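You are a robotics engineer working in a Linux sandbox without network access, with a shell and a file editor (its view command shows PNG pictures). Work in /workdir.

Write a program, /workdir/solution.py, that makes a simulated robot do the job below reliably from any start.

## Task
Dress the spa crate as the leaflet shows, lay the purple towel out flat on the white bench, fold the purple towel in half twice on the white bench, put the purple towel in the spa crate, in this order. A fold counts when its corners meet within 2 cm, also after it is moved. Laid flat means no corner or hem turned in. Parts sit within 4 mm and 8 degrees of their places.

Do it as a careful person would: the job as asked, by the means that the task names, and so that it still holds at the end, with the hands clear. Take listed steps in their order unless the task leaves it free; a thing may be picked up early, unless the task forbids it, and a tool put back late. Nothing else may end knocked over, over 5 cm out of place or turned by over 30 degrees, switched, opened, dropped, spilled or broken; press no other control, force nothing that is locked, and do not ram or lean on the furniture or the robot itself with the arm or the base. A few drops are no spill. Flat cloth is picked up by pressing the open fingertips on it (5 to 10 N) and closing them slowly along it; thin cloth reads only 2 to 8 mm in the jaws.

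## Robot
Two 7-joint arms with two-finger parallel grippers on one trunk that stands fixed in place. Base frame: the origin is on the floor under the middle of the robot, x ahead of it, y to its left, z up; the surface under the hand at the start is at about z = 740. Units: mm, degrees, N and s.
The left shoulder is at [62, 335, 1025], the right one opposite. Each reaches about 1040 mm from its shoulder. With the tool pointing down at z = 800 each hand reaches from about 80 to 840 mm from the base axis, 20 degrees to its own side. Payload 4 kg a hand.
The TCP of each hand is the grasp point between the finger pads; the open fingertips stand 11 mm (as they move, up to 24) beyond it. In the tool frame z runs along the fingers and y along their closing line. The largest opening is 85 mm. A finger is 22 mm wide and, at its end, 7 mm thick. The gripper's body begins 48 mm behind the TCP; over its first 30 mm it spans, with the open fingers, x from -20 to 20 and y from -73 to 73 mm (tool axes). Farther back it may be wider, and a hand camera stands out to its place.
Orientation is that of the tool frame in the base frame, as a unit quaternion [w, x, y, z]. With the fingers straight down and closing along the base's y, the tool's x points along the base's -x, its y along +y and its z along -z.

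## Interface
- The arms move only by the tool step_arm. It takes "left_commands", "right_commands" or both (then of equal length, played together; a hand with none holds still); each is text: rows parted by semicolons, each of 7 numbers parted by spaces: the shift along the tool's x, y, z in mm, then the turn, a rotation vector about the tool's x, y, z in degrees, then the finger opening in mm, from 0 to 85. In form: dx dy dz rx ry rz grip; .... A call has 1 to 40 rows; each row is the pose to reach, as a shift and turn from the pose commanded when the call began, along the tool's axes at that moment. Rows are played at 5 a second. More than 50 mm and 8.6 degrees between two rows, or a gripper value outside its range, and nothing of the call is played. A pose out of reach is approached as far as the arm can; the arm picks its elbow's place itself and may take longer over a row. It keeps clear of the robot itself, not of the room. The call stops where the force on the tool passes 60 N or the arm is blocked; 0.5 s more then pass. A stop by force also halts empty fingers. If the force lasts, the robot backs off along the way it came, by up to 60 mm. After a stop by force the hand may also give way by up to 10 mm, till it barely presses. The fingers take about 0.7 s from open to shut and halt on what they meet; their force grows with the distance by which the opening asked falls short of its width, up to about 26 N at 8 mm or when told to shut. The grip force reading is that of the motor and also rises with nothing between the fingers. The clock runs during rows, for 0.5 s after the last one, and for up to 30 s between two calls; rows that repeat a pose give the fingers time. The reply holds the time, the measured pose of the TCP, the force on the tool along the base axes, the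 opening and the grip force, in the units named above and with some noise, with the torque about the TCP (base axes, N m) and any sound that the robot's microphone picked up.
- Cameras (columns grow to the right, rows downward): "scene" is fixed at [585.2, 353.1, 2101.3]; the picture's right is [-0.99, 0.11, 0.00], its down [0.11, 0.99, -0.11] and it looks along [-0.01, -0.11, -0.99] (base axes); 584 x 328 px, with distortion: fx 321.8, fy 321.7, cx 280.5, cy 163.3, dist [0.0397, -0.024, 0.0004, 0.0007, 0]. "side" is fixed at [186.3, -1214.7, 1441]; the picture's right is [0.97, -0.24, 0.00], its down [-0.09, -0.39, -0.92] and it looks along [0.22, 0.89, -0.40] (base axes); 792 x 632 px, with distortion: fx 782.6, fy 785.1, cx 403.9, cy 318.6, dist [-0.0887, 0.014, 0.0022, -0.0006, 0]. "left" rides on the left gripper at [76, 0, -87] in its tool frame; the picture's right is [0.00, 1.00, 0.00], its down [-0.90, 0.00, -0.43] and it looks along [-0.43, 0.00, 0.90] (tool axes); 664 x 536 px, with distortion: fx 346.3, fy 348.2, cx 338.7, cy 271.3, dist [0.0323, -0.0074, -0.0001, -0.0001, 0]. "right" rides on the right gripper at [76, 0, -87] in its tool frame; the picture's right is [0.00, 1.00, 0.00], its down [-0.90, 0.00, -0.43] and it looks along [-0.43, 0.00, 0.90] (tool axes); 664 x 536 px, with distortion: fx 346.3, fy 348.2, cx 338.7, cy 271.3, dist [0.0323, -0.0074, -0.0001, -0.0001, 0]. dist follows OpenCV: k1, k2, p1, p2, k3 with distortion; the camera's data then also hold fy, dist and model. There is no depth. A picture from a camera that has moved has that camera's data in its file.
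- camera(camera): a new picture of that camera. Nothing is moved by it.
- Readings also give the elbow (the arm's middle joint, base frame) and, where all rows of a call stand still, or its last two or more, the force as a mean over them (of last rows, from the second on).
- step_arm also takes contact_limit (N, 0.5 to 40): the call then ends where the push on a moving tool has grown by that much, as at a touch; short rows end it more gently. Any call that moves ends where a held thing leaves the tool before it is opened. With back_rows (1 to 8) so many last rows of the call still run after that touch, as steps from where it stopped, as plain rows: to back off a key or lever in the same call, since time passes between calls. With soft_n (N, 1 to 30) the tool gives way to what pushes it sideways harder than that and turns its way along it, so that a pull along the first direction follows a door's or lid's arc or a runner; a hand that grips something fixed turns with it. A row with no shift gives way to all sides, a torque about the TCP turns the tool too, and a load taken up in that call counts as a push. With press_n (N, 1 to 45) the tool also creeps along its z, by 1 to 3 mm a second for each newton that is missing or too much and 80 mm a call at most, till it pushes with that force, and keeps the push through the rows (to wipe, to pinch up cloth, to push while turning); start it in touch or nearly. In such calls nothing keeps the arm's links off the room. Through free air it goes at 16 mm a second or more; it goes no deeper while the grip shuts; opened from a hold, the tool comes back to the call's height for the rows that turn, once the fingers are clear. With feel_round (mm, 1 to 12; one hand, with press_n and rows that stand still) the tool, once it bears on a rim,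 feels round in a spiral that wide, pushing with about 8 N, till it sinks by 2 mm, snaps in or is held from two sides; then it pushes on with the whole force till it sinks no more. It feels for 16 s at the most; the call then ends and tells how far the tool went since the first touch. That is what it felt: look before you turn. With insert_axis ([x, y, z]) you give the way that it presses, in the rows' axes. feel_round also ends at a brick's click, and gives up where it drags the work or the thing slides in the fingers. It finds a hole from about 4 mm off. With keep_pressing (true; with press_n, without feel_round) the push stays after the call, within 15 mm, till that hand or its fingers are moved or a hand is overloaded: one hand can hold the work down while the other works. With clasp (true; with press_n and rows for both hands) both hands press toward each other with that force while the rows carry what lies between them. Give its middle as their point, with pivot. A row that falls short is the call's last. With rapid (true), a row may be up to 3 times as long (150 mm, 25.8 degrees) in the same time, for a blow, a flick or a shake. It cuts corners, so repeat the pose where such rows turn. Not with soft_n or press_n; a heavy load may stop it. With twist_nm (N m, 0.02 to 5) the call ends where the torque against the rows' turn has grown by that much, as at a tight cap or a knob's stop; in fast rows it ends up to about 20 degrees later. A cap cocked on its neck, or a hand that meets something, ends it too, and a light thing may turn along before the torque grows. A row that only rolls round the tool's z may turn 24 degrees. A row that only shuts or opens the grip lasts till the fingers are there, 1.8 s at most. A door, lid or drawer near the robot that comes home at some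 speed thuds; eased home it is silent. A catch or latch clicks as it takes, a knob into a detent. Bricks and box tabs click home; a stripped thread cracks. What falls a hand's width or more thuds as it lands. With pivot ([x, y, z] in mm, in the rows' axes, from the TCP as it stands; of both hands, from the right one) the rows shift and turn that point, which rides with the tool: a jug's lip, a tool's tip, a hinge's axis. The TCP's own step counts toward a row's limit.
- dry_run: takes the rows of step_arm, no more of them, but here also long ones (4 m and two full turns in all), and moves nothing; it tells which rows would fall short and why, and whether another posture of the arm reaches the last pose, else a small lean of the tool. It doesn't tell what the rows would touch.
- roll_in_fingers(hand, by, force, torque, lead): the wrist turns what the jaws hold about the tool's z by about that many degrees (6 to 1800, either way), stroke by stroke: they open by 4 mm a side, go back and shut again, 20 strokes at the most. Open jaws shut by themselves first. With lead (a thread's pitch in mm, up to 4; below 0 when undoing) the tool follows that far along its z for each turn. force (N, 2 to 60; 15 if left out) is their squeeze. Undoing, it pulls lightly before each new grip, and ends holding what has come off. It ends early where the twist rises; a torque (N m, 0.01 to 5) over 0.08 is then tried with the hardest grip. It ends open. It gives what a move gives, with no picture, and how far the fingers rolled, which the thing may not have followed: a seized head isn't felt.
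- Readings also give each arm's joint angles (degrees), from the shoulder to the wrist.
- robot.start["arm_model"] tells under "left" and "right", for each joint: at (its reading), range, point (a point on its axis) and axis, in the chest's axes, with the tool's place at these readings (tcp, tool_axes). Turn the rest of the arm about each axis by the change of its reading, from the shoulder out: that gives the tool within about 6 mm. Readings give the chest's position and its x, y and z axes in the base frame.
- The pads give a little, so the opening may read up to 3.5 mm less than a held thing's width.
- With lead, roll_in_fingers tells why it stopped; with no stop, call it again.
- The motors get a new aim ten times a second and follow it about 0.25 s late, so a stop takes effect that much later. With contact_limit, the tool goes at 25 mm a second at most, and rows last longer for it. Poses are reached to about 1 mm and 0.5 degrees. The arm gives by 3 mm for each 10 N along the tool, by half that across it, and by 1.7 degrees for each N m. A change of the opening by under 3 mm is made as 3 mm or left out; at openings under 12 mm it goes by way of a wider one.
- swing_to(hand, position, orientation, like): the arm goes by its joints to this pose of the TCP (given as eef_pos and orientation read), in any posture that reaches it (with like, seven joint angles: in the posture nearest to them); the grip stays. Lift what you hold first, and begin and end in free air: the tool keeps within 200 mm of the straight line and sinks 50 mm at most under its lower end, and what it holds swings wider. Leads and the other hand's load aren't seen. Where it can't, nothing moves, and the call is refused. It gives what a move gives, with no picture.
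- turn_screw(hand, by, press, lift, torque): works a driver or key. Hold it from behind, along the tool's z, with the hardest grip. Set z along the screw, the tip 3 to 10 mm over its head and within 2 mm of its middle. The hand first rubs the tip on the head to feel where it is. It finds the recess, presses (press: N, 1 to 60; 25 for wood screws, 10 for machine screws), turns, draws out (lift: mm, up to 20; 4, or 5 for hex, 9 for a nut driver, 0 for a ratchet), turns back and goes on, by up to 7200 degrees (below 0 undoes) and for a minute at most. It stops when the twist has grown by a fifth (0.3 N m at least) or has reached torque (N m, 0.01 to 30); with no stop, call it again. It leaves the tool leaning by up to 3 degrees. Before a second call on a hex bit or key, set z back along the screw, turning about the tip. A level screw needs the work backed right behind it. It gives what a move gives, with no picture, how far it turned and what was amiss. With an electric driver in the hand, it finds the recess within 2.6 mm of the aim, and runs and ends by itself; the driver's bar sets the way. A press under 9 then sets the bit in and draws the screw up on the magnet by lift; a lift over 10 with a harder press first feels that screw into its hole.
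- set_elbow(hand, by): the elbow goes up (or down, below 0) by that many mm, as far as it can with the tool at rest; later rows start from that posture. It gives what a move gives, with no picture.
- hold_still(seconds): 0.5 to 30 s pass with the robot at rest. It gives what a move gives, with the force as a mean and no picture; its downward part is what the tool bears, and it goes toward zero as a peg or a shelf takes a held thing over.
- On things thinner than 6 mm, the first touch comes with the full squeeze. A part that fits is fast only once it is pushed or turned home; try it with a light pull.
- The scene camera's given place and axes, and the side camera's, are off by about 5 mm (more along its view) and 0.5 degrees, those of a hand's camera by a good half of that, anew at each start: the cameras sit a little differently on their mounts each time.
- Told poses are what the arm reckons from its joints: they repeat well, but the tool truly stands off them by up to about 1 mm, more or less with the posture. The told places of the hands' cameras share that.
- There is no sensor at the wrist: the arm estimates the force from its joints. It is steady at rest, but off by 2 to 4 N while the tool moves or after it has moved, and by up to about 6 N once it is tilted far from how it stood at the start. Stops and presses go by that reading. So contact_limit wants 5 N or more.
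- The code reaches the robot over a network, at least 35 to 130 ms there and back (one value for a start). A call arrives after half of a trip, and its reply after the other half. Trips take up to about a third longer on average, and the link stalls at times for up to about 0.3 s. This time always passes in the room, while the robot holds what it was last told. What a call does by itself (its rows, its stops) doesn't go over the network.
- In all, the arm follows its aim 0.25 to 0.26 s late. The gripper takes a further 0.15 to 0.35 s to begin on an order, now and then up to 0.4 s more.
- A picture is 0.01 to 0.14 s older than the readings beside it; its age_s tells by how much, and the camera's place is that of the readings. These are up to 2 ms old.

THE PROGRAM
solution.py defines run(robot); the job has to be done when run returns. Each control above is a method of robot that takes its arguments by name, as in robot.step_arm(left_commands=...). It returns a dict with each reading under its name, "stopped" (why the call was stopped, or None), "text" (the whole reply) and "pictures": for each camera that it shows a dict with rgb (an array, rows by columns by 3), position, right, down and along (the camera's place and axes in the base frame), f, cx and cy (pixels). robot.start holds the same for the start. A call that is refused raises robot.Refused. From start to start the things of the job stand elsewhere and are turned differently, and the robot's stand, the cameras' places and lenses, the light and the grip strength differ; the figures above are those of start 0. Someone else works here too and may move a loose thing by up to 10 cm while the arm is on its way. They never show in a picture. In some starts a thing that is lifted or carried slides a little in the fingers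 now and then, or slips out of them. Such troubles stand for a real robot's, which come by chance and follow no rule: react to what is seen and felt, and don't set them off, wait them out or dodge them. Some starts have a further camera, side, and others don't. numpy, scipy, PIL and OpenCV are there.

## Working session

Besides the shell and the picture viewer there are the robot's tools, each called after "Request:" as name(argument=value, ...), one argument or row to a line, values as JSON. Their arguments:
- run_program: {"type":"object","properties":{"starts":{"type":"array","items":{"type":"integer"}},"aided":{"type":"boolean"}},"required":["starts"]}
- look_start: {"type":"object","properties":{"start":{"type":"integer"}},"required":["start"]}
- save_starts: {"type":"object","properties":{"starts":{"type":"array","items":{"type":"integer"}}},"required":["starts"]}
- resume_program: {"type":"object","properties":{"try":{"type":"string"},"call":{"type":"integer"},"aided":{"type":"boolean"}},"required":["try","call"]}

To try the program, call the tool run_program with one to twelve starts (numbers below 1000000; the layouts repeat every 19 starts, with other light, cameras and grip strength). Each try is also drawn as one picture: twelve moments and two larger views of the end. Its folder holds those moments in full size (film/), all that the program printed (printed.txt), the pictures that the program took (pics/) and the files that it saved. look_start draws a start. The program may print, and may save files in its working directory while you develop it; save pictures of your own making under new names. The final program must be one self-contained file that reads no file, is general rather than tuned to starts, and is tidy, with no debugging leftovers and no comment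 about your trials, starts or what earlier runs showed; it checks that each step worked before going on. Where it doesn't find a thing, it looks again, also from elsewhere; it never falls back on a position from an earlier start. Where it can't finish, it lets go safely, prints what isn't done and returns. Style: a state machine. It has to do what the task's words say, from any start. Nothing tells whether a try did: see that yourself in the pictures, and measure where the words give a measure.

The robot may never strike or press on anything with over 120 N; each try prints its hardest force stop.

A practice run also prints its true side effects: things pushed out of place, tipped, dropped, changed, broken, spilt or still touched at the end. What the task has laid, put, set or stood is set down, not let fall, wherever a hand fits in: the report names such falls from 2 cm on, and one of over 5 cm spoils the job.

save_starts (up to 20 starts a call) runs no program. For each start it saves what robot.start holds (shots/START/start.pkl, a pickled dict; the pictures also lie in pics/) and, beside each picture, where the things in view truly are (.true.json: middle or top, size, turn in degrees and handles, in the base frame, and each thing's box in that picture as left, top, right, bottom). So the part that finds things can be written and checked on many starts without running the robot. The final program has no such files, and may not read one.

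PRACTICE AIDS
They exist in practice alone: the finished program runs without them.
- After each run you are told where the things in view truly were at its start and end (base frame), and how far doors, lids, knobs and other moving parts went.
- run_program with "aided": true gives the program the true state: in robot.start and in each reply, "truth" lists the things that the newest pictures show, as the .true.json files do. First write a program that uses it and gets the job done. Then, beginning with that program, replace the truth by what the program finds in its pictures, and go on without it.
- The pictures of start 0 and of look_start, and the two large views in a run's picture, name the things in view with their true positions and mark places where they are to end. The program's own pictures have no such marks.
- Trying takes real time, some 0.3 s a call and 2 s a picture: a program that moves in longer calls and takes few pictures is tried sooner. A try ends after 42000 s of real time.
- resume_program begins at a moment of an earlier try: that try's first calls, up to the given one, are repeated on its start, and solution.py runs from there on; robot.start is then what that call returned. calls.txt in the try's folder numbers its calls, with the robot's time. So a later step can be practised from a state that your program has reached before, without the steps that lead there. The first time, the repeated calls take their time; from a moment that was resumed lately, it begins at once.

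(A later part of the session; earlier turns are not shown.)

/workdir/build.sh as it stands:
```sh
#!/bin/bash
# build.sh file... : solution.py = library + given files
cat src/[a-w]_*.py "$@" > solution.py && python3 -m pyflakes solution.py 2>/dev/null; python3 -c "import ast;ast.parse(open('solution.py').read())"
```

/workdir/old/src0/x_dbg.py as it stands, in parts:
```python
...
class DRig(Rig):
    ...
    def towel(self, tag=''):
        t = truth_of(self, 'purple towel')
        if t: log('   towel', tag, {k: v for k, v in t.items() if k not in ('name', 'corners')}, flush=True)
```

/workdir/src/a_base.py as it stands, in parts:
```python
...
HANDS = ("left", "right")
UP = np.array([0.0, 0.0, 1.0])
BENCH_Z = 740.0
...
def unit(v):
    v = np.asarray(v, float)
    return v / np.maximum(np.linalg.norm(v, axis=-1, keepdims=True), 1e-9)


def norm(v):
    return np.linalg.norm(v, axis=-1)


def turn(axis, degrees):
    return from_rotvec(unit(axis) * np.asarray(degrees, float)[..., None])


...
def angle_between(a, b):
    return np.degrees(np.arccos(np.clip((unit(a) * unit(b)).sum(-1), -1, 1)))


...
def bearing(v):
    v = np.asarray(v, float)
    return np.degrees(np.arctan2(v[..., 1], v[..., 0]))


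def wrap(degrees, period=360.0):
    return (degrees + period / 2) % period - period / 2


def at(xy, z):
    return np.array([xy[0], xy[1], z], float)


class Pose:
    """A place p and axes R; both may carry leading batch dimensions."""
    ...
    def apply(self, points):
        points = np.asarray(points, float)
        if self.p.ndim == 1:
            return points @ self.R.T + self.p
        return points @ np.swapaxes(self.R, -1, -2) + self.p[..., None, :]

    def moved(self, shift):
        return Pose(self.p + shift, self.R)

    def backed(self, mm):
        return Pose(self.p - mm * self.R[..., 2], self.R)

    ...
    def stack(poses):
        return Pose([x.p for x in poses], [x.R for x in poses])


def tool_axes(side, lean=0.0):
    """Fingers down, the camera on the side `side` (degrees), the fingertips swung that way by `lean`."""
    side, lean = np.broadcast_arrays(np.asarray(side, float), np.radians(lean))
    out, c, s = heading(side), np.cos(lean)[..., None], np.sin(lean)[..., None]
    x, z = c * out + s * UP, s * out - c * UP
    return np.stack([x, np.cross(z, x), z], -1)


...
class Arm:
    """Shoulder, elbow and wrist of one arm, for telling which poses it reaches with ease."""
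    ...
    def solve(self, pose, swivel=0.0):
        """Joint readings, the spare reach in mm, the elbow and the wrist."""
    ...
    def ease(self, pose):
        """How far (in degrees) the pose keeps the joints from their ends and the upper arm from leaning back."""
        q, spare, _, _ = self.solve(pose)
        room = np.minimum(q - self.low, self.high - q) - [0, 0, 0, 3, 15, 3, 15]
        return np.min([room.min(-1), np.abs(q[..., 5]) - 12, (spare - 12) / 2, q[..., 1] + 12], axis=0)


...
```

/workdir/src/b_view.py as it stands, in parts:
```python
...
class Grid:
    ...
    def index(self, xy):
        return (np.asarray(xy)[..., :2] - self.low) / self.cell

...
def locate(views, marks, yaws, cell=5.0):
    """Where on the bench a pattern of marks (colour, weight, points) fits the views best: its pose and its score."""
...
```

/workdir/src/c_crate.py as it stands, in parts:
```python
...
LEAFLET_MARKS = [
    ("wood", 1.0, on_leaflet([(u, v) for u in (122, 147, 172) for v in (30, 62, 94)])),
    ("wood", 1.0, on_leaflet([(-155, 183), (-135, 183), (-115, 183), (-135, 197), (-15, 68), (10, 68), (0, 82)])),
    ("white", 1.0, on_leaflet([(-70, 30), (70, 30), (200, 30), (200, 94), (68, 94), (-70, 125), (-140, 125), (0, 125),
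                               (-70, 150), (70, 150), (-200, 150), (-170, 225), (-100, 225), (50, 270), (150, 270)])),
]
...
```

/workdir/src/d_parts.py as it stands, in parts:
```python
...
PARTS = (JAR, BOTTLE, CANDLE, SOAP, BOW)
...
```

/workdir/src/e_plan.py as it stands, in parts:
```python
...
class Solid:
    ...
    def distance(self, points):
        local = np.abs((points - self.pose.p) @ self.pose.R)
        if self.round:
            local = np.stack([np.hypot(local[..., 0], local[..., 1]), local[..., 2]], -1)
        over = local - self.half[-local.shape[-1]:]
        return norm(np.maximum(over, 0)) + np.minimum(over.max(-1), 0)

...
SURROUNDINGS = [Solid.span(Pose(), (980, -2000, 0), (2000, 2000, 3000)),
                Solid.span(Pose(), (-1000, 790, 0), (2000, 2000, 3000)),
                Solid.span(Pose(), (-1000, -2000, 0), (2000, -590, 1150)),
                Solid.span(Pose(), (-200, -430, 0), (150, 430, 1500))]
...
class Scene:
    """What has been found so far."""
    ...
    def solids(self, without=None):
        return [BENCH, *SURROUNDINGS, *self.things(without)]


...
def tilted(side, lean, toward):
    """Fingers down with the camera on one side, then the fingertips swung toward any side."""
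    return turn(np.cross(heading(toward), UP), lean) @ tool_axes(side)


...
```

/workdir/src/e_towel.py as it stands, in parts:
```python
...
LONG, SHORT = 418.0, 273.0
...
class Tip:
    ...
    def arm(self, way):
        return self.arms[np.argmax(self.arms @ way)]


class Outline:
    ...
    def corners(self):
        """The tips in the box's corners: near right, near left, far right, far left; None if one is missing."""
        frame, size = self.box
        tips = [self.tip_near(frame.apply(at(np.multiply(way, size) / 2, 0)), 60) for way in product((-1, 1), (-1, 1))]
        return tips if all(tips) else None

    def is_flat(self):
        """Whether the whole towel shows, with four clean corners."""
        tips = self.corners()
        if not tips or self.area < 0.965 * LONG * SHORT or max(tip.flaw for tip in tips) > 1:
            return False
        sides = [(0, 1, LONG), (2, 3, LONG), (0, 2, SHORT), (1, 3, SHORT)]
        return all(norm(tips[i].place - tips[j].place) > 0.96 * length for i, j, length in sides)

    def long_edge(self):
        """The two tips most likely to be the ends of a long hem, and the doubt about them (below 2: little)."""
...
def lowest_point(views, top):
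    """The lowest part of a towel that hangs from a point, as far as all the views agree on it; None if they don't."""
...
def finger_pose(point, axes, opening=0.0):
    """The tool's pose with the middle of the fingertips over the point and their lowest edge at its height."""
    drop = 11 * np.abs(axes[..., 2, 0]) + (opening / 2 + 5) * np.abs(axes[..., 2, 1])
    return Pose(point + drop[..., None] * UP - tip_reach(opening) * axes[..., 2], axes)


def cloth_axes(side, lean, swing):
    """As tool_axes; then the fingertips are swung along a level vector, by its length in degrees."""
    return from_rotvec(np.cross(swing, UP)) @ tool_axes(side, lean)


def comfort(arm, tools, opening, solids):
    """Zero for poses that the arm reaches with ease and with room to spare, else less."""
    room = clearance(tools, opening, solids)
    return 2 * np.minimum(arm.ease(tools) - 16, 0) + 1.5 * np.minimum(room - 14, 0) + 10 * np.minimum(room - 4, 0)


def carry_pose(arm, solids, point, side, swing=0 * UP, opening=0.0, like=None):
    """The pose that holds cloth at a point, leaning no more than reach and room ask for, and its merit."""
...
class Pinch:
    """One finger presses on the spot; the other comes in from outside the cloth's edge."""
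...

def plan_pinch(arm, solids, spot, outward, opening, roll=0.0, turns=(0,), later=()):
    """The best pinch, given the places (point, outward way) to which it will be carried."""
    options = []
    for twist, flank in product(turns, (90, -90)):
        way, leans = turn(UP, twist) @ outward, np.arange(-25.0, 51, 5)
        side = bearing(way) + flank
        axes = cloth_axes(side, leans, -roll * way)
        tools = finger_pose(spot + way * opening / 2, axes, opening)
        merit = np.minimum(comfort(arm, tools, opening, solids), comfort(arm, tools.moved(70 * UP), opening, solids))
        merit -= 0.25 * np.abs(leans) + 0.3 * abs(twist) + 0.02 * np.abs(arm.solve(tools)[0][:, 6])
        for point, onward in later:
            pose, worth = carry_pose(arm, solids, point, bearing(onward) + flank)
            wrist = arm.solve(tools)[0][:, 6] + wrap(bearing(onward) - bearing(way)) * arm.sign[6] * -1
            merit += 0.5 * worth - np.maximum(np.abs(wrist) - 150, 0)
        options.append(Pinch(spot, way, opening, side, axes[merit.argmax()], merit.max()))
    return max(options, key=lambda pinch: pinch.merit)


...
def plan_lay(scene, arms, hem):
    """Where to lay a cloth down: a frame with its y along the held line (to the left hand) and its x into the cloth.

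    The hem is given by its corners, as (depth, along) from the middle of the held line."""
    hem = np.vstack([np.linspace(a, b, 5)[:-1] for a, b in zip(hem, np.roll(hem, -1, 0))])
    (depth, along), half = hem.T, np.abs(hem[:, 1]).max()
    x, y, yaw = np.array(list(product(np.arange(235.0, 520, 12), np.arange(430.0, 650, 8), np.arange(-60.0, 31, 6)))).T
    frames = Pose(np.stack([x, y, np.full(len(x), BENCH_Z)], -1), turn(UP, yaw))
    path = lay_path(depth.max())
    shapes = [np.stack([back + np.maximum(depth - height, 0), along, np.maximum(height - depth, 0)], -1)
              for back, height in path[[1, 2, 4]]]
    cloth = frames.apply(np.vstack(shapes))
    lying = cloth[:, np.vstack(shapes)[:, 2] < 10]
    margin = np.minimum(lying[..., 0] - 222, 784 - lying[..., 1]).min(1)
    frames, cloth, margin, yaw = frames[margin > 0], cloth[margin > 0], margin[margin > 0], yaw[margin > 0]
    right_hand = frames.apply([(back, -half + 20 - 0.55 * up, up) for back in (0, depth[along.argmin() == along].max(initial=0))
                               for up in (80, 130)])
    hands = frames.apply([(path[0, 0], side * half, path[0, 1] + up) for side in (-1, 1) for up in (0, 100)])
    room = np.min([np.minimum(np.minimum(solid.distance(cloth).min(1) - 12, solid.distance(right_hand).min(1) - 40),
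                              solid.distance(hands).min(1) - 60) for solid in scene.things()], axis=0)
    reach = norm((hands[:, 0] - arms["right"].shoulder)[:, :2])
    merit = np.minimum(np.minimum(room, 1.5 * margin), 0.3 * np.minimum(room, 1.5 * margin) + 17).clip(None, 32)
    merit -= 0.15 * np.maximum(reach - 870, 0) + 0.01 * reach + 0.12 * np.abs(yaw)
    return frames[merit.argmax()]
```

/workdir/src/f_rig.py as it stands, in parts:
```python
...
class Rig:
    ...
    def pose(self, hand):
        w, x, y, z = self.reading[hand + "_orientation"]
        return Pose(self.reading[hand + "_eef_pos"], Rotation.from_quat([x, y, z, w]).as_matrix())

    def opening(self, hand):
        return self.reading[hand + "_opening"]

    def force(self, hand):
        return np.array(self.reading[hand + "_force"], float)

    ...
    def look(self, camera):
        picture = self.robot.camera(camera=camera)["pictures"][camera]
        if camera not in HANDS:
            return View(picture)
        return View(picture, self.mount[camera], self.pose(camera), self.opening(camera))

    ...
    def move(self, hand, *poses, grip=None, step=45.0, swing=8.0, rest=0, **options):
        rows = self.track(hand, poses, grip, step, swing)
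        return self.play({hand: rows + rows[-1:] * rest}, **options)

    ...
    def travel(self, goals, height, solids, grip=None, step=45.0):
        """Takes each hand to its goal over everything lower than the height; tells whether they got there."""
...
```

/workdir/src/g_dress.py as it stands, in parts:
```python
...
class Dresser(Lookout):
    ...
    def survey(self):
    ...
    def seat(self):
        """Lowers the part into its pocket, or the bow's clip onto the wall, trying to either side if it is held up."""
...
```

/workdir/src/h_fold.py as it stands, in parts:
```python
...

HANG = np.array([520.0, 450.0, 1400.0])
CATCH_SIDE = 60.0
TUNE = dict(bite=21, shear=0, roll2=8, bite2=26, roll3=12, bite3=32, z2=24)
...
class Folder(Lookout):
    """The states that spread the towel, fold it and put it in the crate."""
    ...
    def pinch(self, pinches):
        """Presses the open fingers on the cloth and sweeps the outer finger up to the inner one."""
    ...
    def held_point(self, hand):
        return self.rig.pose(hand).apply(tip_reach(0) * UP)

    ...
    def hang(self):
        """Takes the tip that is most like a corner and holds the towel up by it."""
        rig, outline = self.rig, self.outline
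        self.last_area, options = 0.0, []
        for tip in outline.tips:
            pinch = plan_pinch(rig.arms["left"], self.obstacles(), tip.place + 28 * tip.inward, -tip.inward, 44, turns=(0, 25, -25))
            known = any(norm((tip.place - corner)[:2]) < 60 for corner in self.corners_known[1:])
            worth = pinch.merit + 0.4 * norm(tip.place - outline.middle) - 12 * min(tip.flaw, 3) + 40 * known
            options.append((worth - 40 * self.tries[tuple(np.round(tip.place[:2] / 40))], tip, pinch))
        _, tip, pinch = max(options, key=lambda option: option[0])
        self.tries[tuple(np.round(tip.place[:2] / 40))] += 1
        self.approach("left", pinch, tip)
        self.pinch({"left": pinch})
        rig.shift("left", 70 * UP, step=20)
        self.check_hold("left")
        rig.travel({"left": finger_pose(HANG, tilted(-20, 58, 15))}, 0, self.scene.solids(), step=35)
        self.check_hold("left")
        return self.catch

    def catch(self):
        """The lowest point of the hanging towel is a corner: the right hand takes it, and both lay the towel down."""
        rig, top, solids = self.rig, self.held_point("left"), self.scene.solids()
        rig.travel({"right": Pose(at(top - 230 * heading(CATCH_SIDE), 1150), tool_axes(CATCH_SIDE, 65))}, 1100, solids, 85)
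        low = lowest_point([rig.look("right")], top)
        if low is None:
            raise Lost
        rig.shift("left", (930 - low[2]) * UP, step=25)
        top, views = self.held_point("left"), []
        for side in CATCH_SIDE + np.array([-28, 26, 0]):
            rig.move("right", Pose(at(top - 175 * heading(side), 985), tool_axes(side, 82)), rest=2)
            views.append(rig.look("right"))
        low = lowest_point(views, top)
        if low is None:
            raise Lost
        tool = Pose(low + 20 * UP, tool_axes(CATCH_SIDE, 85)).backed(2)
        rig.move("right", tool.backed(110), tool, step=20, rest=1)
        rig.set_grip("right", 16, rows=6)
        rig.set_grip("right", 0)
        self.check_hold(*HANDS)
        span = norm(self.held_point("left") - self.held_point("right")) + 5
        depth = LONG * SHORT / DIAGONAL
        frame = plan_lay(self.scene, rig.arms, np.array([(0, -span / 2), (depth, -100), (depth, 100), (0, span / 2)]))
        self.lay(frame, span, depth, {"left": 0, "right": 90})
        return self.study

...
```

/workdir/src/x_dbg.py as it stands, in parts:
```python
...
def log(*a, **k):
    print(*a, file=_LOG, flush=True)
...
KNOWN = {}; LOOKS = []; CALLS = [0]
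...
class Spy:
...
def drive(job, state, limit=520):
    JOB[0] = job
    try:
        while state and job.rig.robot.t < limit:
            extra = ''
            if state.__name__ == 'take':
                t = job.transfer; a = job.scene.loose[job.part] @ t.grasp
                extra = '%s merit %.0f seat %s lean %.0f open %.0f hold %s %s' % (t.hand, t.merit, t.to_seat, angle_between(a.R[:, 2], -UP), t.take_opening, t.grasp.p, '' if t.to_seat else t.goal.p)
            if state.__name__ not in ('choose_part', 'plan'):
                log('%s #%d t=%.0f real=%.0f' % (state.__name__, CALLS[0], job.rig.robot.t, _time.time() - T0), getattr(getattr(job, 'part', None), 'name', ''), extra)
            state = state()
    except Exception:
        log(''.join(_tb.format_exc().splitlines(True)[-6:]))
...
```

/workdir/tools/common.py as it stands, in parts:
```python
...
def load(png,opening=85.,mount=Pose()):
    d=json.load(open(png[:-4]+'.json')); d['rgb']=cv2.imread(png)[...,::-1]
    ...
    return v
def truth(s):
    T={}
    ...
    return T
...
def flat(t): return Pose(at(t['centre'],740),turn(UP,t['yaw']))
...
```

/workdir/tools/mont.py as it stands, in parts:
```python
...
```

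```bash
cd /workdir; python3 - <<'E'
p='src/e_towel.py'; s=open(p).read()
a=s.index('def plan_pinch'); 
s=s[:a]+'''PINCH_LEANS = np.arange(-25.0, 51, 5)


def pinch_merits(arm, solids, tools, opening):
    """For tool poses with the leans of a pinch along their last dimension."""
    return comfort(arm, tools, opening, solids) - 0.25 * np.abs(PINCH_LEANS)


def plan_pinch(arm, solids, spot, outward, opening, roll=0.0, turns=(0,), later=()):
    """The best pinch, given the places (point, outward way) to which it will be carried."""
    options = []
    for twist, flank in product(turns, (90, -90)):
        way = turn(UP, twist) @ outward
        side = bearing(way) + flank
        axes = cloth_axes(side, PINCH_LEANS, -roll * way)
        tools = finger_pose(spot + way * opening / 2, axes, opening)
        wrist = arm.solve(tools)[0][:, 6]
        merit = np.minimum(pinch_merits(arm, solids, tools, opening), pinch_merits(arm, solids, tools.moved(75 * UP), opening))
        merit -= 0.3 * abs(twist) + 0.02 * np.abs(wrist)
        for point, onward in later:
            merit += 0.5 * carry_pose(arm, solids, point, bearing(onward) + flank)[1]
            merit -= np.maximum(np.abs(wrist - arm.sign[6] * wrap(bearing(onward) - bearing(way))) - 155, 0)
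        options.append(Pinch(spot, way, opening, side, axes[merit.argmax()], merit.max()))
    return max(options, key=lambda pinch: pinch.merit)


def lay_path(depth):
    """How far behind their last place and how high the hands pass as they trail a hanging cloth out on the bench."""
    return np.array([(depth + 95, depth + 25), (depth + 25, depth - 15), (depth - 35, depth - 50), (45, 30), (0, 5)])


def plan_lay(arm, scene, corners):
    """Where to lay a cloth down, so that it lies free and the right arm gets at its two right corners.

    Gives a frame with its y along the held line, toward the left hand, and its x into the cloth.
    The corners are given in that frame, beginning with the two on the right."""
    depth, along = np.vstack([np.linspace(a, b, 5)[:-1] for a, b in zip(corners, np.roll(corners, -1, 0))]).T
    path, things = lay_path(depth.max()), scene.things()
    shape = np.vstack([np.stack([back + np.maximum(depth - height, 0), along, np.maximum(height - depth, 0)], -1)
                       for back, height in path[[1, 2, 4]]])
    x, y, yaw = np.array(list(product(np.arange(235.0, 520, 14), np.arange(430.0, 660, 7), np.arange(-63.0, 31, 7)))).T
    frames = Pose(np.stack([x, y, np.full(len(x), BENCH_Z)], -1), turn(UP, yaw))
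    lying = frames.apply(shape[shape[:, 2] < 10])
    margin = np.minimum(lying[..., 0] - 220, 780 - lying[..., 1]).min(1)
    frames, margin = frames[margin > 0], margin[margin > 0]
    hands = frames.apply([(path[0, 0], side * along.max(), path[0, 1] + up) for side in (-1, 1) for up in (0, 100)])
    room = np.min([np.minimum(solid.distance(frames.apply(shape)).min(1) - 12, solid.distance(hands).min(1) - 60)
                   for solid in things], axis=0)
    reach = norm((hands[:, 0] - arm.shoulder)[:, :2])
    merit = sum(np.minimum(3 * gap, 0.3 * np.minimum(gap, 40) + 25) for gap in (room, margin))
    merit -= 0.15 * np.maximum(reach - 900, 0) + 0.25 * np.abs(frames.yaw)
    best = np.argsort(-merit)[:300]
    frames, merit = frames[best], merit[best]
    axes = tool_axes(frames.yaw[:, None] + 90, PINCH_LEANS)
    for corner in corners[:2]:
        spots = frames.apply([at(corner + 30 * unit(corners.mean(0) - corner), 0)])
        merit += pinch_merits(arm, [*SURROUNDINGS, *things], finger_pose(spots, axes, 38), 38).max(1)
    return frames[merit.argmax()]
'''
open(p,'w').write(s)
p='src/h_fold.py'; s=open(p).read()
s=s.replace("plan_lay(self.scene, rig.arms, ","plan_lay(rig.arms[\"right\"], self.scene, ")
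open(p,'w').write(s)
E
cat > work/u2.py <<'E'
exec(open('/workdir/tools/common.py').read())
st=pickle.load(open('shots/0/start.pkl','rb')); chest=np.array(st['chest position'])
arms={h:Arm(st['arm_model'][h],chest) for h in HANDS}
def scene_of(s):
    T=truth(s); sc=Scene(); sc.crate=flat(T['spa crate'])
    vs=[load(f) for c in ('scene','left','right','side') for f in glob.glob(f'shots/{s}/pics/000_{c}.png')]
    lf=[t for k,t in T.items() if 'leaflet' in k and 'centre' in t]
    sc.leaflet=Pose(at(lf[0]['centre'],740),turn(UP,lf[0]['yaw'])) if lf else locate(vs, LEAFLET_MARKS, np.arange(-135.0, -44, 3))[0]
    sc.seated={p:p.seat() for p in PARTS}
    return sc
if __name__=='__main__':
  R=arms['right']
  for s in range(19):
    sc=scene_of(s); t=time.time()
    f=plan_lay(R,sc,np.array([(0,-235),(229,-100),(229,100),(0,235)])); 
    g=plan_lay(R,sc,np.array([(-20, -LONG / 2), (252, -LONG / 2), (252, LONG / 2), (-20, LONG / 2)]))
    sol=[*SURROUNDINGS,*sc.things()]
    m=[round(float(carry_pose(arms[h],sol,F.apply((b,sd*sp/2,z)),F.yaw+fl)[1])) for F,sp,D,fls in ((f,470,229,(0,90)),(g,376,252,(-90,90))) for h,sd,fl in zip(HANDS,(1,-1),fls) for b,z in lay_path(D)[[0,4]]]
    pm=[round(float(plan_pinch(arms[h],sol,g.apply((d,sd*187,0)),o*g.R[:,0],38).merit)) for h,sd in zip(HANDS,(1,-1)) for d,o in ((0,-1),(231,1))]
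    print(s,sc.leaflet.p[:2],round(float(sc.leaflet.yaw)),f.p[:2],round(float(f.yaw)),g.p[:2],round(float(g.yaw)),m,pm,'%.1f'%(time.time()-t))
E
python3 work/u2.py
cat > work/u3.py <<'E'
exec(open('/workdir/work/u2.py').read().split("if __name__")[0])
R,L=arms['right'],arms['left']
for H in ([570,420],[540,440],[600,400]):
  print('H',H)
  for z in (1150,1250,1380,1420):
    P,m=carry_pose(L,SURROUNDINGS,at(H,z),10); print(' L',z,round(float(m)),angle_between(P.R[:,2],-UP).round(),L.solve(P)[0].round())
  for lean in (50,60,70,80,-50,-60):
    print(' R lean',lean,[(int(b),int(R.ease(Pose(at(H,900),tool_axes(b+(180 if lean<0 else 0),lean))))) for b in range(0,130,10)])
E
python3 work/u3.py
```

```text
0 [875. 261.] -84 [249. 521.] 0 [473. 563.] -14 [-6, -8, -5, 0, -13, -1, -12, -2] [-5, -10, -7, -16] 2.5
1 [890. 250.] -90 [263. 444.] 0 [249. 500.] 0 [-1, -1, -4, 0, -2, -1, -7, 0] [-24, -3, -9, -7] 2.4
2 [852. 277.] -89 [277. 486.] 0 [249. 535.] 0 [-3, -3, -5, 0, -2, -2, -7, -1] [-20, -3, -10, -9] 2.4
3 [895. 205.] -90 [263. 444.] 0 [249. 479.] 0 [-1, -1, -4, 0, -1, -1, -6, 0] [-12, -2, -9, -6] 2.2
4 [870. 225.] -96 [263. 430.] 0 [249. 465.] 0 [-1, -1, -4, 0, -1, -1, -6, 0] [-2, -1, -9, -5] 2.4
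5 [842. 230.] -88 [263. 472.] 0 [249. 500.] 0 [-1, 0, -5, 0, -2, -1, -7, 0] [-24, -3, -9, -7] 2.3
6 [895. 220.] -90 [263. 444.] 0 [249. 479.] 0 [-1, -1, -4, 0, -1, -1, -6, 0] [-12, -2, -9, -6] 2.3
7 [872. 327.] -95 [277. 507.] 0 [319. 528.] 0 [-5, -7, -5, 0, -4, -1, -11, -1] [-9, -3, -3, -12] 2.3
8 [855. 105.] -93 [263. 472.] 0 [249. 507.] 0 [-1, 0, -5, 0, -2, -1, -7, 0] [-23, -3, -9, -7] 2.4
9 [890. 165.] -90 [263. 465.] 0 [263. 500.] 0 [-1, 0, -4, 0, -2, -1, -7, 0] [-21, -3, 0, -8] 2.3
10 [915. 230.] -93 [263. 444.] 0 [249. 451.] 0 [-1, -1, -4, 0, -1, -2, -5, 0] [-2, -1, -9, -5] 2.3
11 [876.  78.] -97 [263. 493.] 0 [249. 535.] 0 [-3, -5, -5, 0, -2, -2, -7, -1] [-20, -3, -10, -17] 2.0
12 [860. 225.] -87 [277. 500.] 0 [291. 528.] 0 [-4, -6, -5, 0, -3, -1, -9, -1] [-13, -3, -2, -10] 2.2
13 [870. 280.] -96 [263. 507.] 0 [263. 528.] 0 [-5, -7, -5, 0, -2, -1, -7, -1] [-17, -3, -2, -9] 2.3
14 [875. 130.] -96 [263. 472.] 0 [249. 535.] 0 [-1, 0, -5, 0, -2, -2, -7, -1] [-20, -3, -10, -9] 1.8
15 [865. 205.] -81 [277. 507.] 0 [389. 542.] -7 [-5, -7, -5, 0, -7, -1, -11, -2] [-4, -5, -4, -12] 1.8
16 [852. 267.] -93 [235. 535.] 0 [417. 556.] -14 [-40, -51, -5, 0, -8, -1, -7, -2] [-5, -5, -5, -10] 2.3
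17 [890. 160.] -87 [263. 444.] 0 [249. 479.] 0 [-1, -1, -4, 0, -1, -1, -6, 0] [-12, -2, -9, -6] 2.2
18 [895. 200.] -93 [263. 472.] 0 [249. 528.] 0 [-1, 0, -5, 0, -2, -1, -7, -1] [-19, -3, -10, -14] 1.7
H [570, 420]
 L 1150 -1 10.0 [-10.  21.   0.  57.  -0.  92.   0.]
 L 1250 -2 20.0 [-10.  17.   0.  47.  -0.  96.   0.]
 L 1380 -5 40.0 [-10.   9.  -0.  42.  -0.  90.   0.]
 L 1420 -9 50.0 [-10.   2.  -0.  49.  -0.  79.   0.]
 R lean 50 [(0, -39), (10, -20), (20, -4), (30, 9), (40, 16), (50, 8), (60, 7), (70, 14), (80, 10), (90, -1), (100, -17), (110, -36), (120, -55)]
 R lean 60 [(0, -32), (10, -11), (20, 7), (30, 20), (40, 7), (50, -4), (60, -6), (70, 5), (80, 18), (90, 10), (100, -8), (110, -29), (120, -51)]
 R lean 70 [(0, -29), (10, -5), (20, 15), (30, 23), (40, 14), (50, -2), (60, -6), (70, 13), (80, 21), (90, 18), (100, -2), (110, -25), (120, -50)]
 R lean 80 [(0, -28), (10, -4), (20, 18), (30, 22), (40, 6), (50, -10), (60, -12), (70, 3), (80, 20), (90, 21), (100, 0), (110, -24), (120, -50)]
 R lean -50 [(0, -39), (10, -20), (20, -4), (30, 9), (40, 16), (50, 1), (60, -3), (70, 14), (80, 10), (90, -1), (100, -17), (110, -36), (120, -55)]
 R lean -60 [(0, -32), (10, -11), (20, 7), (30, 20), (40, 7), (50, -4), (60, -6), (70, 5), (80, 18), (90, 10), (100, -8), (110, -29), (120, -51)]
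H [540, 440]
 L 1150 -1 5.0 [-13.  22.   0.  56.  -0.  97.   3.]
 L 1250 -2 20.0 [-14.  13.  -0.  52.  -1.  95.   3.]
 L 1380 -5 40.0 [-15.   5.   0.  46.  -3.  89.   4.]
 L 1420 -5 45.0 [-16.   4.  -0.  41.  -4.  89.   4.]
 R lean 50 [(0, -43), (10, -24), (20, -7), (30, 6), (40, 16), (50, 9), (60, 7), (70, 12), (80, 13), (90, 1), (100, -14), (110, -32), (120, -51)]
 R lean 60 [(0, -38), (10, -16), (20, 3), (30, 19), (40, 10), (50, -2), (60, -9), (70, 2), (80, 15), (90, 14), (100, -3), (110, -24), (120, -46)]
 R lean 70 [(0, -34), (10, -11), (20, 10), (30, 25), (40, 16), (50, 4), (60, -13), (70, 12), (80, 19), (90, 22), (100, 2), (110, -20), (120, -44)]
 R lean 80 [(0, -34), (10, -9), (20, 13), (30, 26), (40, 10), (50, -6), (60, -16), (70, 0), (80, 16), (90, 25), (100, 4), (110, -19), (120, -44)]
 R lean -50 [(0, -43), (10, -24), (20, -7), (30, 6), (40, 16), (50, 8), (60, -12), (70, 12), (80, 13), (90, 1), (100, -14), (110, -32), (120, -51)]
 R lean -60 [(0, -38), (10, -16), (20, 3), (30, 19), (40, 10), (50, -2), (60, -9), (70, 2), (80, 15), (90, 14), (100, -3), (110, -24), (120, -46)]
H [600, 400]
 L 1150 -1 10.0 [-7. 26.  0. 50.  1. 94. -3.]
 L 1250 -3 25.0 [-6. 16.  0. 50.  1. 89. -3.]
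 L 1380 -5 45.0 [-5.  7.  0. 48.  3. 80. -4.]
 L 1420 -6 50.0 [-5.  6. -0. 44.  4. 80. -4.]
 R lean 50 [(0, -35), (10, -17), (20, -1), (30, 11), (40, 14), (50, 7), (60, 8), (70, 17), (80, 7), (90, -5), (100, -22), (110, -41), (120, -61)]
 R lean 60 [(0, -28), (10, -7), (20, 11), (30, 17), (40, 4), (50, -7), (60, -3), (70, 8), (80, 21), (90, 5), (100, -13), (110, -34), (120, -57)]
 R lean 70 [(0, -24), (10, -1), (20, 19), (30, 20), (40, 13), (50, -8), (60, 0), (70, 15), (80, 23), (90, 13), (100, -7), (110, -31), (120, -56)]
 R lean 80 [(0, -23), (10, 0), (20, 22), (30, 19), (40, 2), (50, -14), (60, -9), (70, 7), (80, 24), (90, 16), (100, -6), (110, -31), (120, -57)]
 R lean -50 [(0, -35), (10, -17), (20, -1), (30, 11), (40, 14), (50, -6), (60, 3), (70, 17), (80, 7), (90, -5), (100, -22), (110, -41), (120, -61)]
 R lean -60 [(0, -28), (10, -7), (20, 11), (30, 17), (40, 4), (50, -7), (60, -3), (70, 8), (80, 21), (90, 5), (100, -13), (110, -34), (120, -57)]
```

```bash
cd /workdir; python3 - <<'E'
p='src/e_towel.py'; s=open(p).read()
a=s.index('    axes = tool_axes(frames.yaw[:, None] + 90, PINCH_LEANS)')
s=s[:a]+'''    for hand, corner, flanks in (("right", corners[0], [90]), ("right", corners[1], [90]), ("left", corners[3], [90, -90])):
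        spots = frames.apply([at(corner + 30 * unit(corners.mean(0) - corner), 0)])
        tools = [finger_pose(spots, tool_axes(frames.yaw[:, None] + flank, PINCH_LEANS), 38) for flank in flanks]
        merit += np.max([pinch_merits(arms[hand], [*SURROUNDINGS, *things], tool, 38) for tool in tools], axis=(0, 2))
    return frames[merit.argmax()]
'''
s=s.replace('def plan_lay(arm, scene, corners):','def plan_lay(arms, scene, corners):').replace('(hands[:, 0] - arm.shoulder)','(hands[:, 0] - arms["right"].shoulder)')
s=s.replace("so that it lies free and the right arm gets at its two right corners.","so that it lies free and the hands get at its corners.")
s=s.replace("The corners are given in that frame, beginning with the two on the right.","The corners are given in that frame: near right, far right, far left, near left.")
open(p,'w').write(s)
p='src/h_fold.py'; s=open(p).read()
s=s.replace("plan_lay(rig.arms[\"right\"], self.scene, ","plan_lay(rig.arms, self.scene, ")
s=s.replace("HANG = np.array([520.0, 450.0, 1400.0])\nCATCH_SIDE = 60.0","HANG = np.array([560.0, 425.0, 1375.0])\nCATCH_AXES = tool_axes(86, 74)")
s=s.replace('''rig.travel({"left": finger_pose(HANG, tilted(-20, 58, 15))}, 0, self.scene.solids(), step=35)''','''rig.travel({"left": finger_pose(HANG, tool_axes(10, 42))}, 0, self.scene.solids(), step=35)''')
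a=s.index('        rig.travel({"right": Pose(at(top - 230'); b=s.index('        rig.move("right", tool.backed(110)')
s=s[:a]+'''        ahead, beside = unit(at(CATCH_AXES[:, 2], 0)), CATCH_AXES[:, 1]
        rig.travel({"right": Pose(at(top - 240 * ahead, 1120), CATCH_AXES)}, 1100, solids, 85)
        low = lowest_point([rig.look("right")], top)
        if low is None:
            raise Lost
        rig.move("left", carry_pose(rig.arms["left"], solids, top - (low[2] - 890) * UP, 10)[0], step=25)
        top, views = self.held_point("left"), []
        for offset in (-90, 90, 0):
            rig.move("right", Pose(at(top - 180 * ahead + offset * beside, 965), CATCH_AXES), rest=2)
            views.append(rig.look("right"))
        low = lowest_point(views, top)
        if low is None:
            raise Lost
        tool = Pose(low + 20 * UP, CATCH_AXES).backed(2)
'''+s[b:]
open(p,'w').write(s)
E
sed -i 's/plan_lay(R,sc/plan_lay(arms,sc/g' work/u2.py; python3 work/u2.py
cat > work/u3.py <<'E'
exec(open('/workdir/work/u2.py').read().split("if __name__")[0])
R,L=arms['right'],arms['left']
ahead, beside = unit(at(CATCH_AXES[:, 2], 0)), CATCH_AXES[:, 1]
for P in [Pose(at(HANG-240*ahead,1120),CATCH_AXES)]+[Pose(at(HANG-180*ahead+o*beside,965),CATCH_AXES) for o in (-90,90,0)]+[Pose(at(HANG+o,910),CATCH_AXES) for o in ([0,0,0],[40,40,0],[-40,40,0],[-40,-40,0],[40,-40,0])]:
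    print(P.p,R.ease(P).round(),R.solve(P)[0].round())
print(L.ease(finger_pose(HANG, tool_axes(10, 42))))
E
python3 work/u3.py
```

```text
0 [875. 261.] -84 [249. 528.] 0 [473. 563.] -14 [-13, -16, -5, 0, -13, -1, -12, -2] [-5, -10, -7, -16] 3.0
1 [890. 250.] -90 [291. 458.] -7 [249. 472.] 7 [-1, 0, -3, 0, -1, -1, -9, 0] [-4, -2, 0, -9] 2.7
2 [852. 277.] -89 [319. 500.] -7 [277. 535.] 0 [-2, -4, -4, 0, -3, -1, -9, -1] [-13, -3, -2, -15] 2.7
3 [895. 205.] -90 [305. 430.] -7 [305. 479.] 0 [-1, 0, -3, 0, -3, 0, -8, 0] [-5, -2, 0, -9] 2.4
4 [870. 225.] -96 [263. 430.] 0 [249. 465.] 0 [-1, -1, -4, 0, -1, -1, -6, 0] [-2, -1, -9, -5] 2.4
5 [842. 230.] -88 [305. 458.] 0 [249. 472.] 7 [-2, 0, -5, -1, -1, -1, -9, 0] [-4, -2, 0, -9] 2.3
6 [895. 220.] -90 [263. 444.] 0 [319. 472.] 0 [-1, -1, -4, 0, -3, 0, -9, 0] [-3, -1, 0, -9] 2.2
7 [872. 327.] -95 [305. 486.] 0 [333. 514.] 0 [-3, -3, -6, 0, -5, 0, -11, -1] [-6, -3, -2, -12] 3.0
8 [855. 105.] -93 [291. 458.] -7 [249. 472.] 7 [-1, 0, -3, -1, -1, -1, -9, 0] [-4, -2, 0, -9] 3.2
9 [890. 165.] -90 [319. 451.] 0 [249. 472.] 7 [-2, 0, -6, 0, -1, -1, -9, 0] [-4, -2, 0, -9] 2.9
10 [915. 230.] -93 [305. 430.] -7 [249. 451.] 0 [-1, 0, -3, 0, -1, -2, -5, 0] [-2, -1, -9, -5] 3.0
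11 [876.  78.] -97 [305. 486.] 0 [403. 535.] -7 [-3, -3, -6, 0, -7, 0, -12, -2] [-4, -5, -4, -14] 3.3
12 [860. 225.] -87 [305. 507.] -7 [291. 549.] 0 [-2, -6, -4, 0, -4, -1, -10, -1] [-11, -4, -3, -11] 3.3
13 [870. 280.] -96 [305. 507.] -7 [347. 542.] -7 [-2, -6, -4, 0, -5, -1, -8, -1] [-9, -3, -3, -10] 3.4
14 [875. 130.] -96 [319. 493.] 0 [305. 542.] 0 [-4, -4, -7, 0, -4, -1, -11, -1] [-8, -4, -3, -22] 3.5
15 [865. 205.] -81 [277. 528.] 0 [403. 535.] -7 [-13, -15, -6, 0, -7, 0, -12, -2] [-4, -5, -4, -19] 3.6
16 [852. 267.] -93 [263. 528.] 0 [389. 549.] -7 [-13, -15, -5, 0, -7, -1, -11, -3] [-4, -5, -4, -13] 3.6
17 [890. 160.] -87 [263. 444.] 0 [249. 472.] 0 [-1, -1, -4, 0, -1, -1, -6, 0] [-8, -1, -9, -6] 3.1
18 [895. 200.] -93 [305. 507.] -7 [249. 535.] 0 [-2, -6, -4, 0, -2, -2, -7, -1] [-20, -3, -10, -17] 3.3
[ 543.26  185.58 1120.  ] 43.0 [ 25.  35.   0.  86. -91.  57. 117.]
[457.66 251.72 965.  ] 9.0 [  37.   46.   -0.  101. -118.   55.  151.]
[637.22 239.16 965.  ] 37.0 [ 26.  60.  -0.  66. -94.  57. 123.]
[547.44 245.44 965.  ] 22.0 [  31.   52.   -0.   86. -106.   55.  138.]
[560. 425. 910.] 30.0 [  44.   71.   -0.   52. -103.   42.  121.]
[600. 465. 910.] 1.0 [ 44.  82.  -0.  23. -84.  41.  96.]
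[520. 465. 910.] 25.0 [  49.   71.   -0.   51. -106.   37.  122.]
[520. 385. 910.] 24.0 [  44.   64.    0.   69. -114.   45.  136.]
[600. 385. 910.] 28.0 [ 39.  71.   0.  50. -99.  45. 119.]
16.395550305167273
```

```bash
cd /workdir; sed -i 's/HANG = np.array(\[560.0, 425.0, 1375.0\])/HANG = np.array([552.0, 415.0, 1375.0])/; s/for offset in (-90, 90, 0):/for offset in (-60, 120, 30):/' src/h_fold.py
python3 - <<'E'
p='/workdir/src/x_dbg.py'; s=open(p).read()
s=s.replace('''            state = state()
    except Exception:''','''            try: state = state()
            except Lost:
                log('  LOST at', [l.strip().split(', ', 1)[1] for l in _tb.format_exc().splitlines() if 'File' in l][1:], [job.rig.opening(h) for h in HANDS]); state = job.let_down
    except Exception:''')
s+='''
import os as _os
START = int(_os.getcwd().split('start')[-1]) if 'start' in _os.getcwd() else 0
def tcorners():
    t = KNOWN.get('purple towel'); return np.array(t['own_corners']) if t else np.zeros((4, 3))
def tw():
    t = KNOWN.get('purple towel')
    return 'T %s open %.2f top %.0f' % (' '.join('%d,%d,%d' % (c[0], c[1], c[2] - 740) for c in t['own_corners']), t['lies_open'], t['top_z'] - 740) if t else ''
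def gaps():
    k = tcorners(); return 'gaps ' + ' '.join('%d%d:%.0f' % (i, j, norm((k[i] - k[j])[:2])) for i, j in combinations(range(4), 2) if norm(k[i] - k[j]) < 90)
def which(p):
    k = tcorners(); d = norm((k - p)[:, :2] if p[2] < 760 else k - p); return 'c%d@%.0f' % (d.argmin(), d.min())
_see = Folder.see_towel
def see_towel(self):
    o = _see(self); pair, d = o.long_edge()
    log('  see #%d a%.3f flat %d box %s doubt %.1f' % (CALLS[0], o.area / LONG / SHORT, o.is_flat(), o.box[1], d), [which(t.place) for t in pair or ()], tw(), gaps()); return o
Folder.see_towel = see_towel
_pinch = Folder.pinch
def pinch(self, pinches):
    text = ['%s %s %s lean %.0f m%.0f' % (h[0], p.spot[:2], which(p.spot), angle_between(p.axes[:, 2], -UP), p.merit) for h, p in pinches.items()]
    try: _pinch(self, pinches)
    finally: log('  pinch #%d' % CALLS[0], text, [(self.rig.opening(h), self.rig.force(h)[2]) for h in pinches])
Folder.pinch = pinch
_drift = Folder.drift
def drift(self, hand, tip, z=CLOTH_Z):
    d = _drift(self, hand, tip, z); log('    drift #%d' % CALLS[0], hand[0], d[:2], which(tip.place + d)); return d
Folder.drift = drift
_lowest = lowest_point
def lowest_point(views, top):
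    r = _lowest(views, top); k = tcorners(); log('    lowest #%d' % CALLS[0], r, 'true', k[k[:, 2].argmin()], 'top', which(top)); return r
_release = Folder.release
def release(self, ways, opening=38.0):
    log('  release #%d' % CALLS[0], [(h[0], self.held_point(h).round(), self.rig.opening(h), self.rig.force(h).round()) for h in ways]); _release(self, ways, opening)
Folder.release = release
_plan_lay = plan_lay
def plan_lay(*a):
    f = _plan_lay(*a); log('  lay at', f.p[:2], '%.0f' % f.yaw); return f
class Job(Dresser, Folder): pass
def towel_only(job):
    def start():
        job.survey(); sc = job.scene
        job.towel_place, sc.towel, sc.loose = sc.towel.pose.p, None, {}
        sc.seated = {p: p.seat() for p in PARTS}
        return job.study
    return start
'''
open(p,'w').write(s)
E
cat > exp.py <<'E'
def run(robot):
    job = Job(Spy(robot))
    TUNE.update(shear=(0, 8)[START % 2], roll3=(12, 25, 0)[START % 3])
    drive(job, towel_only(job), 430)
    job.rig.look('scene'); log('END', tw(), gaps())
E
./build.sh src/x_dbg.py exp.py
```

```text
(no output)
```

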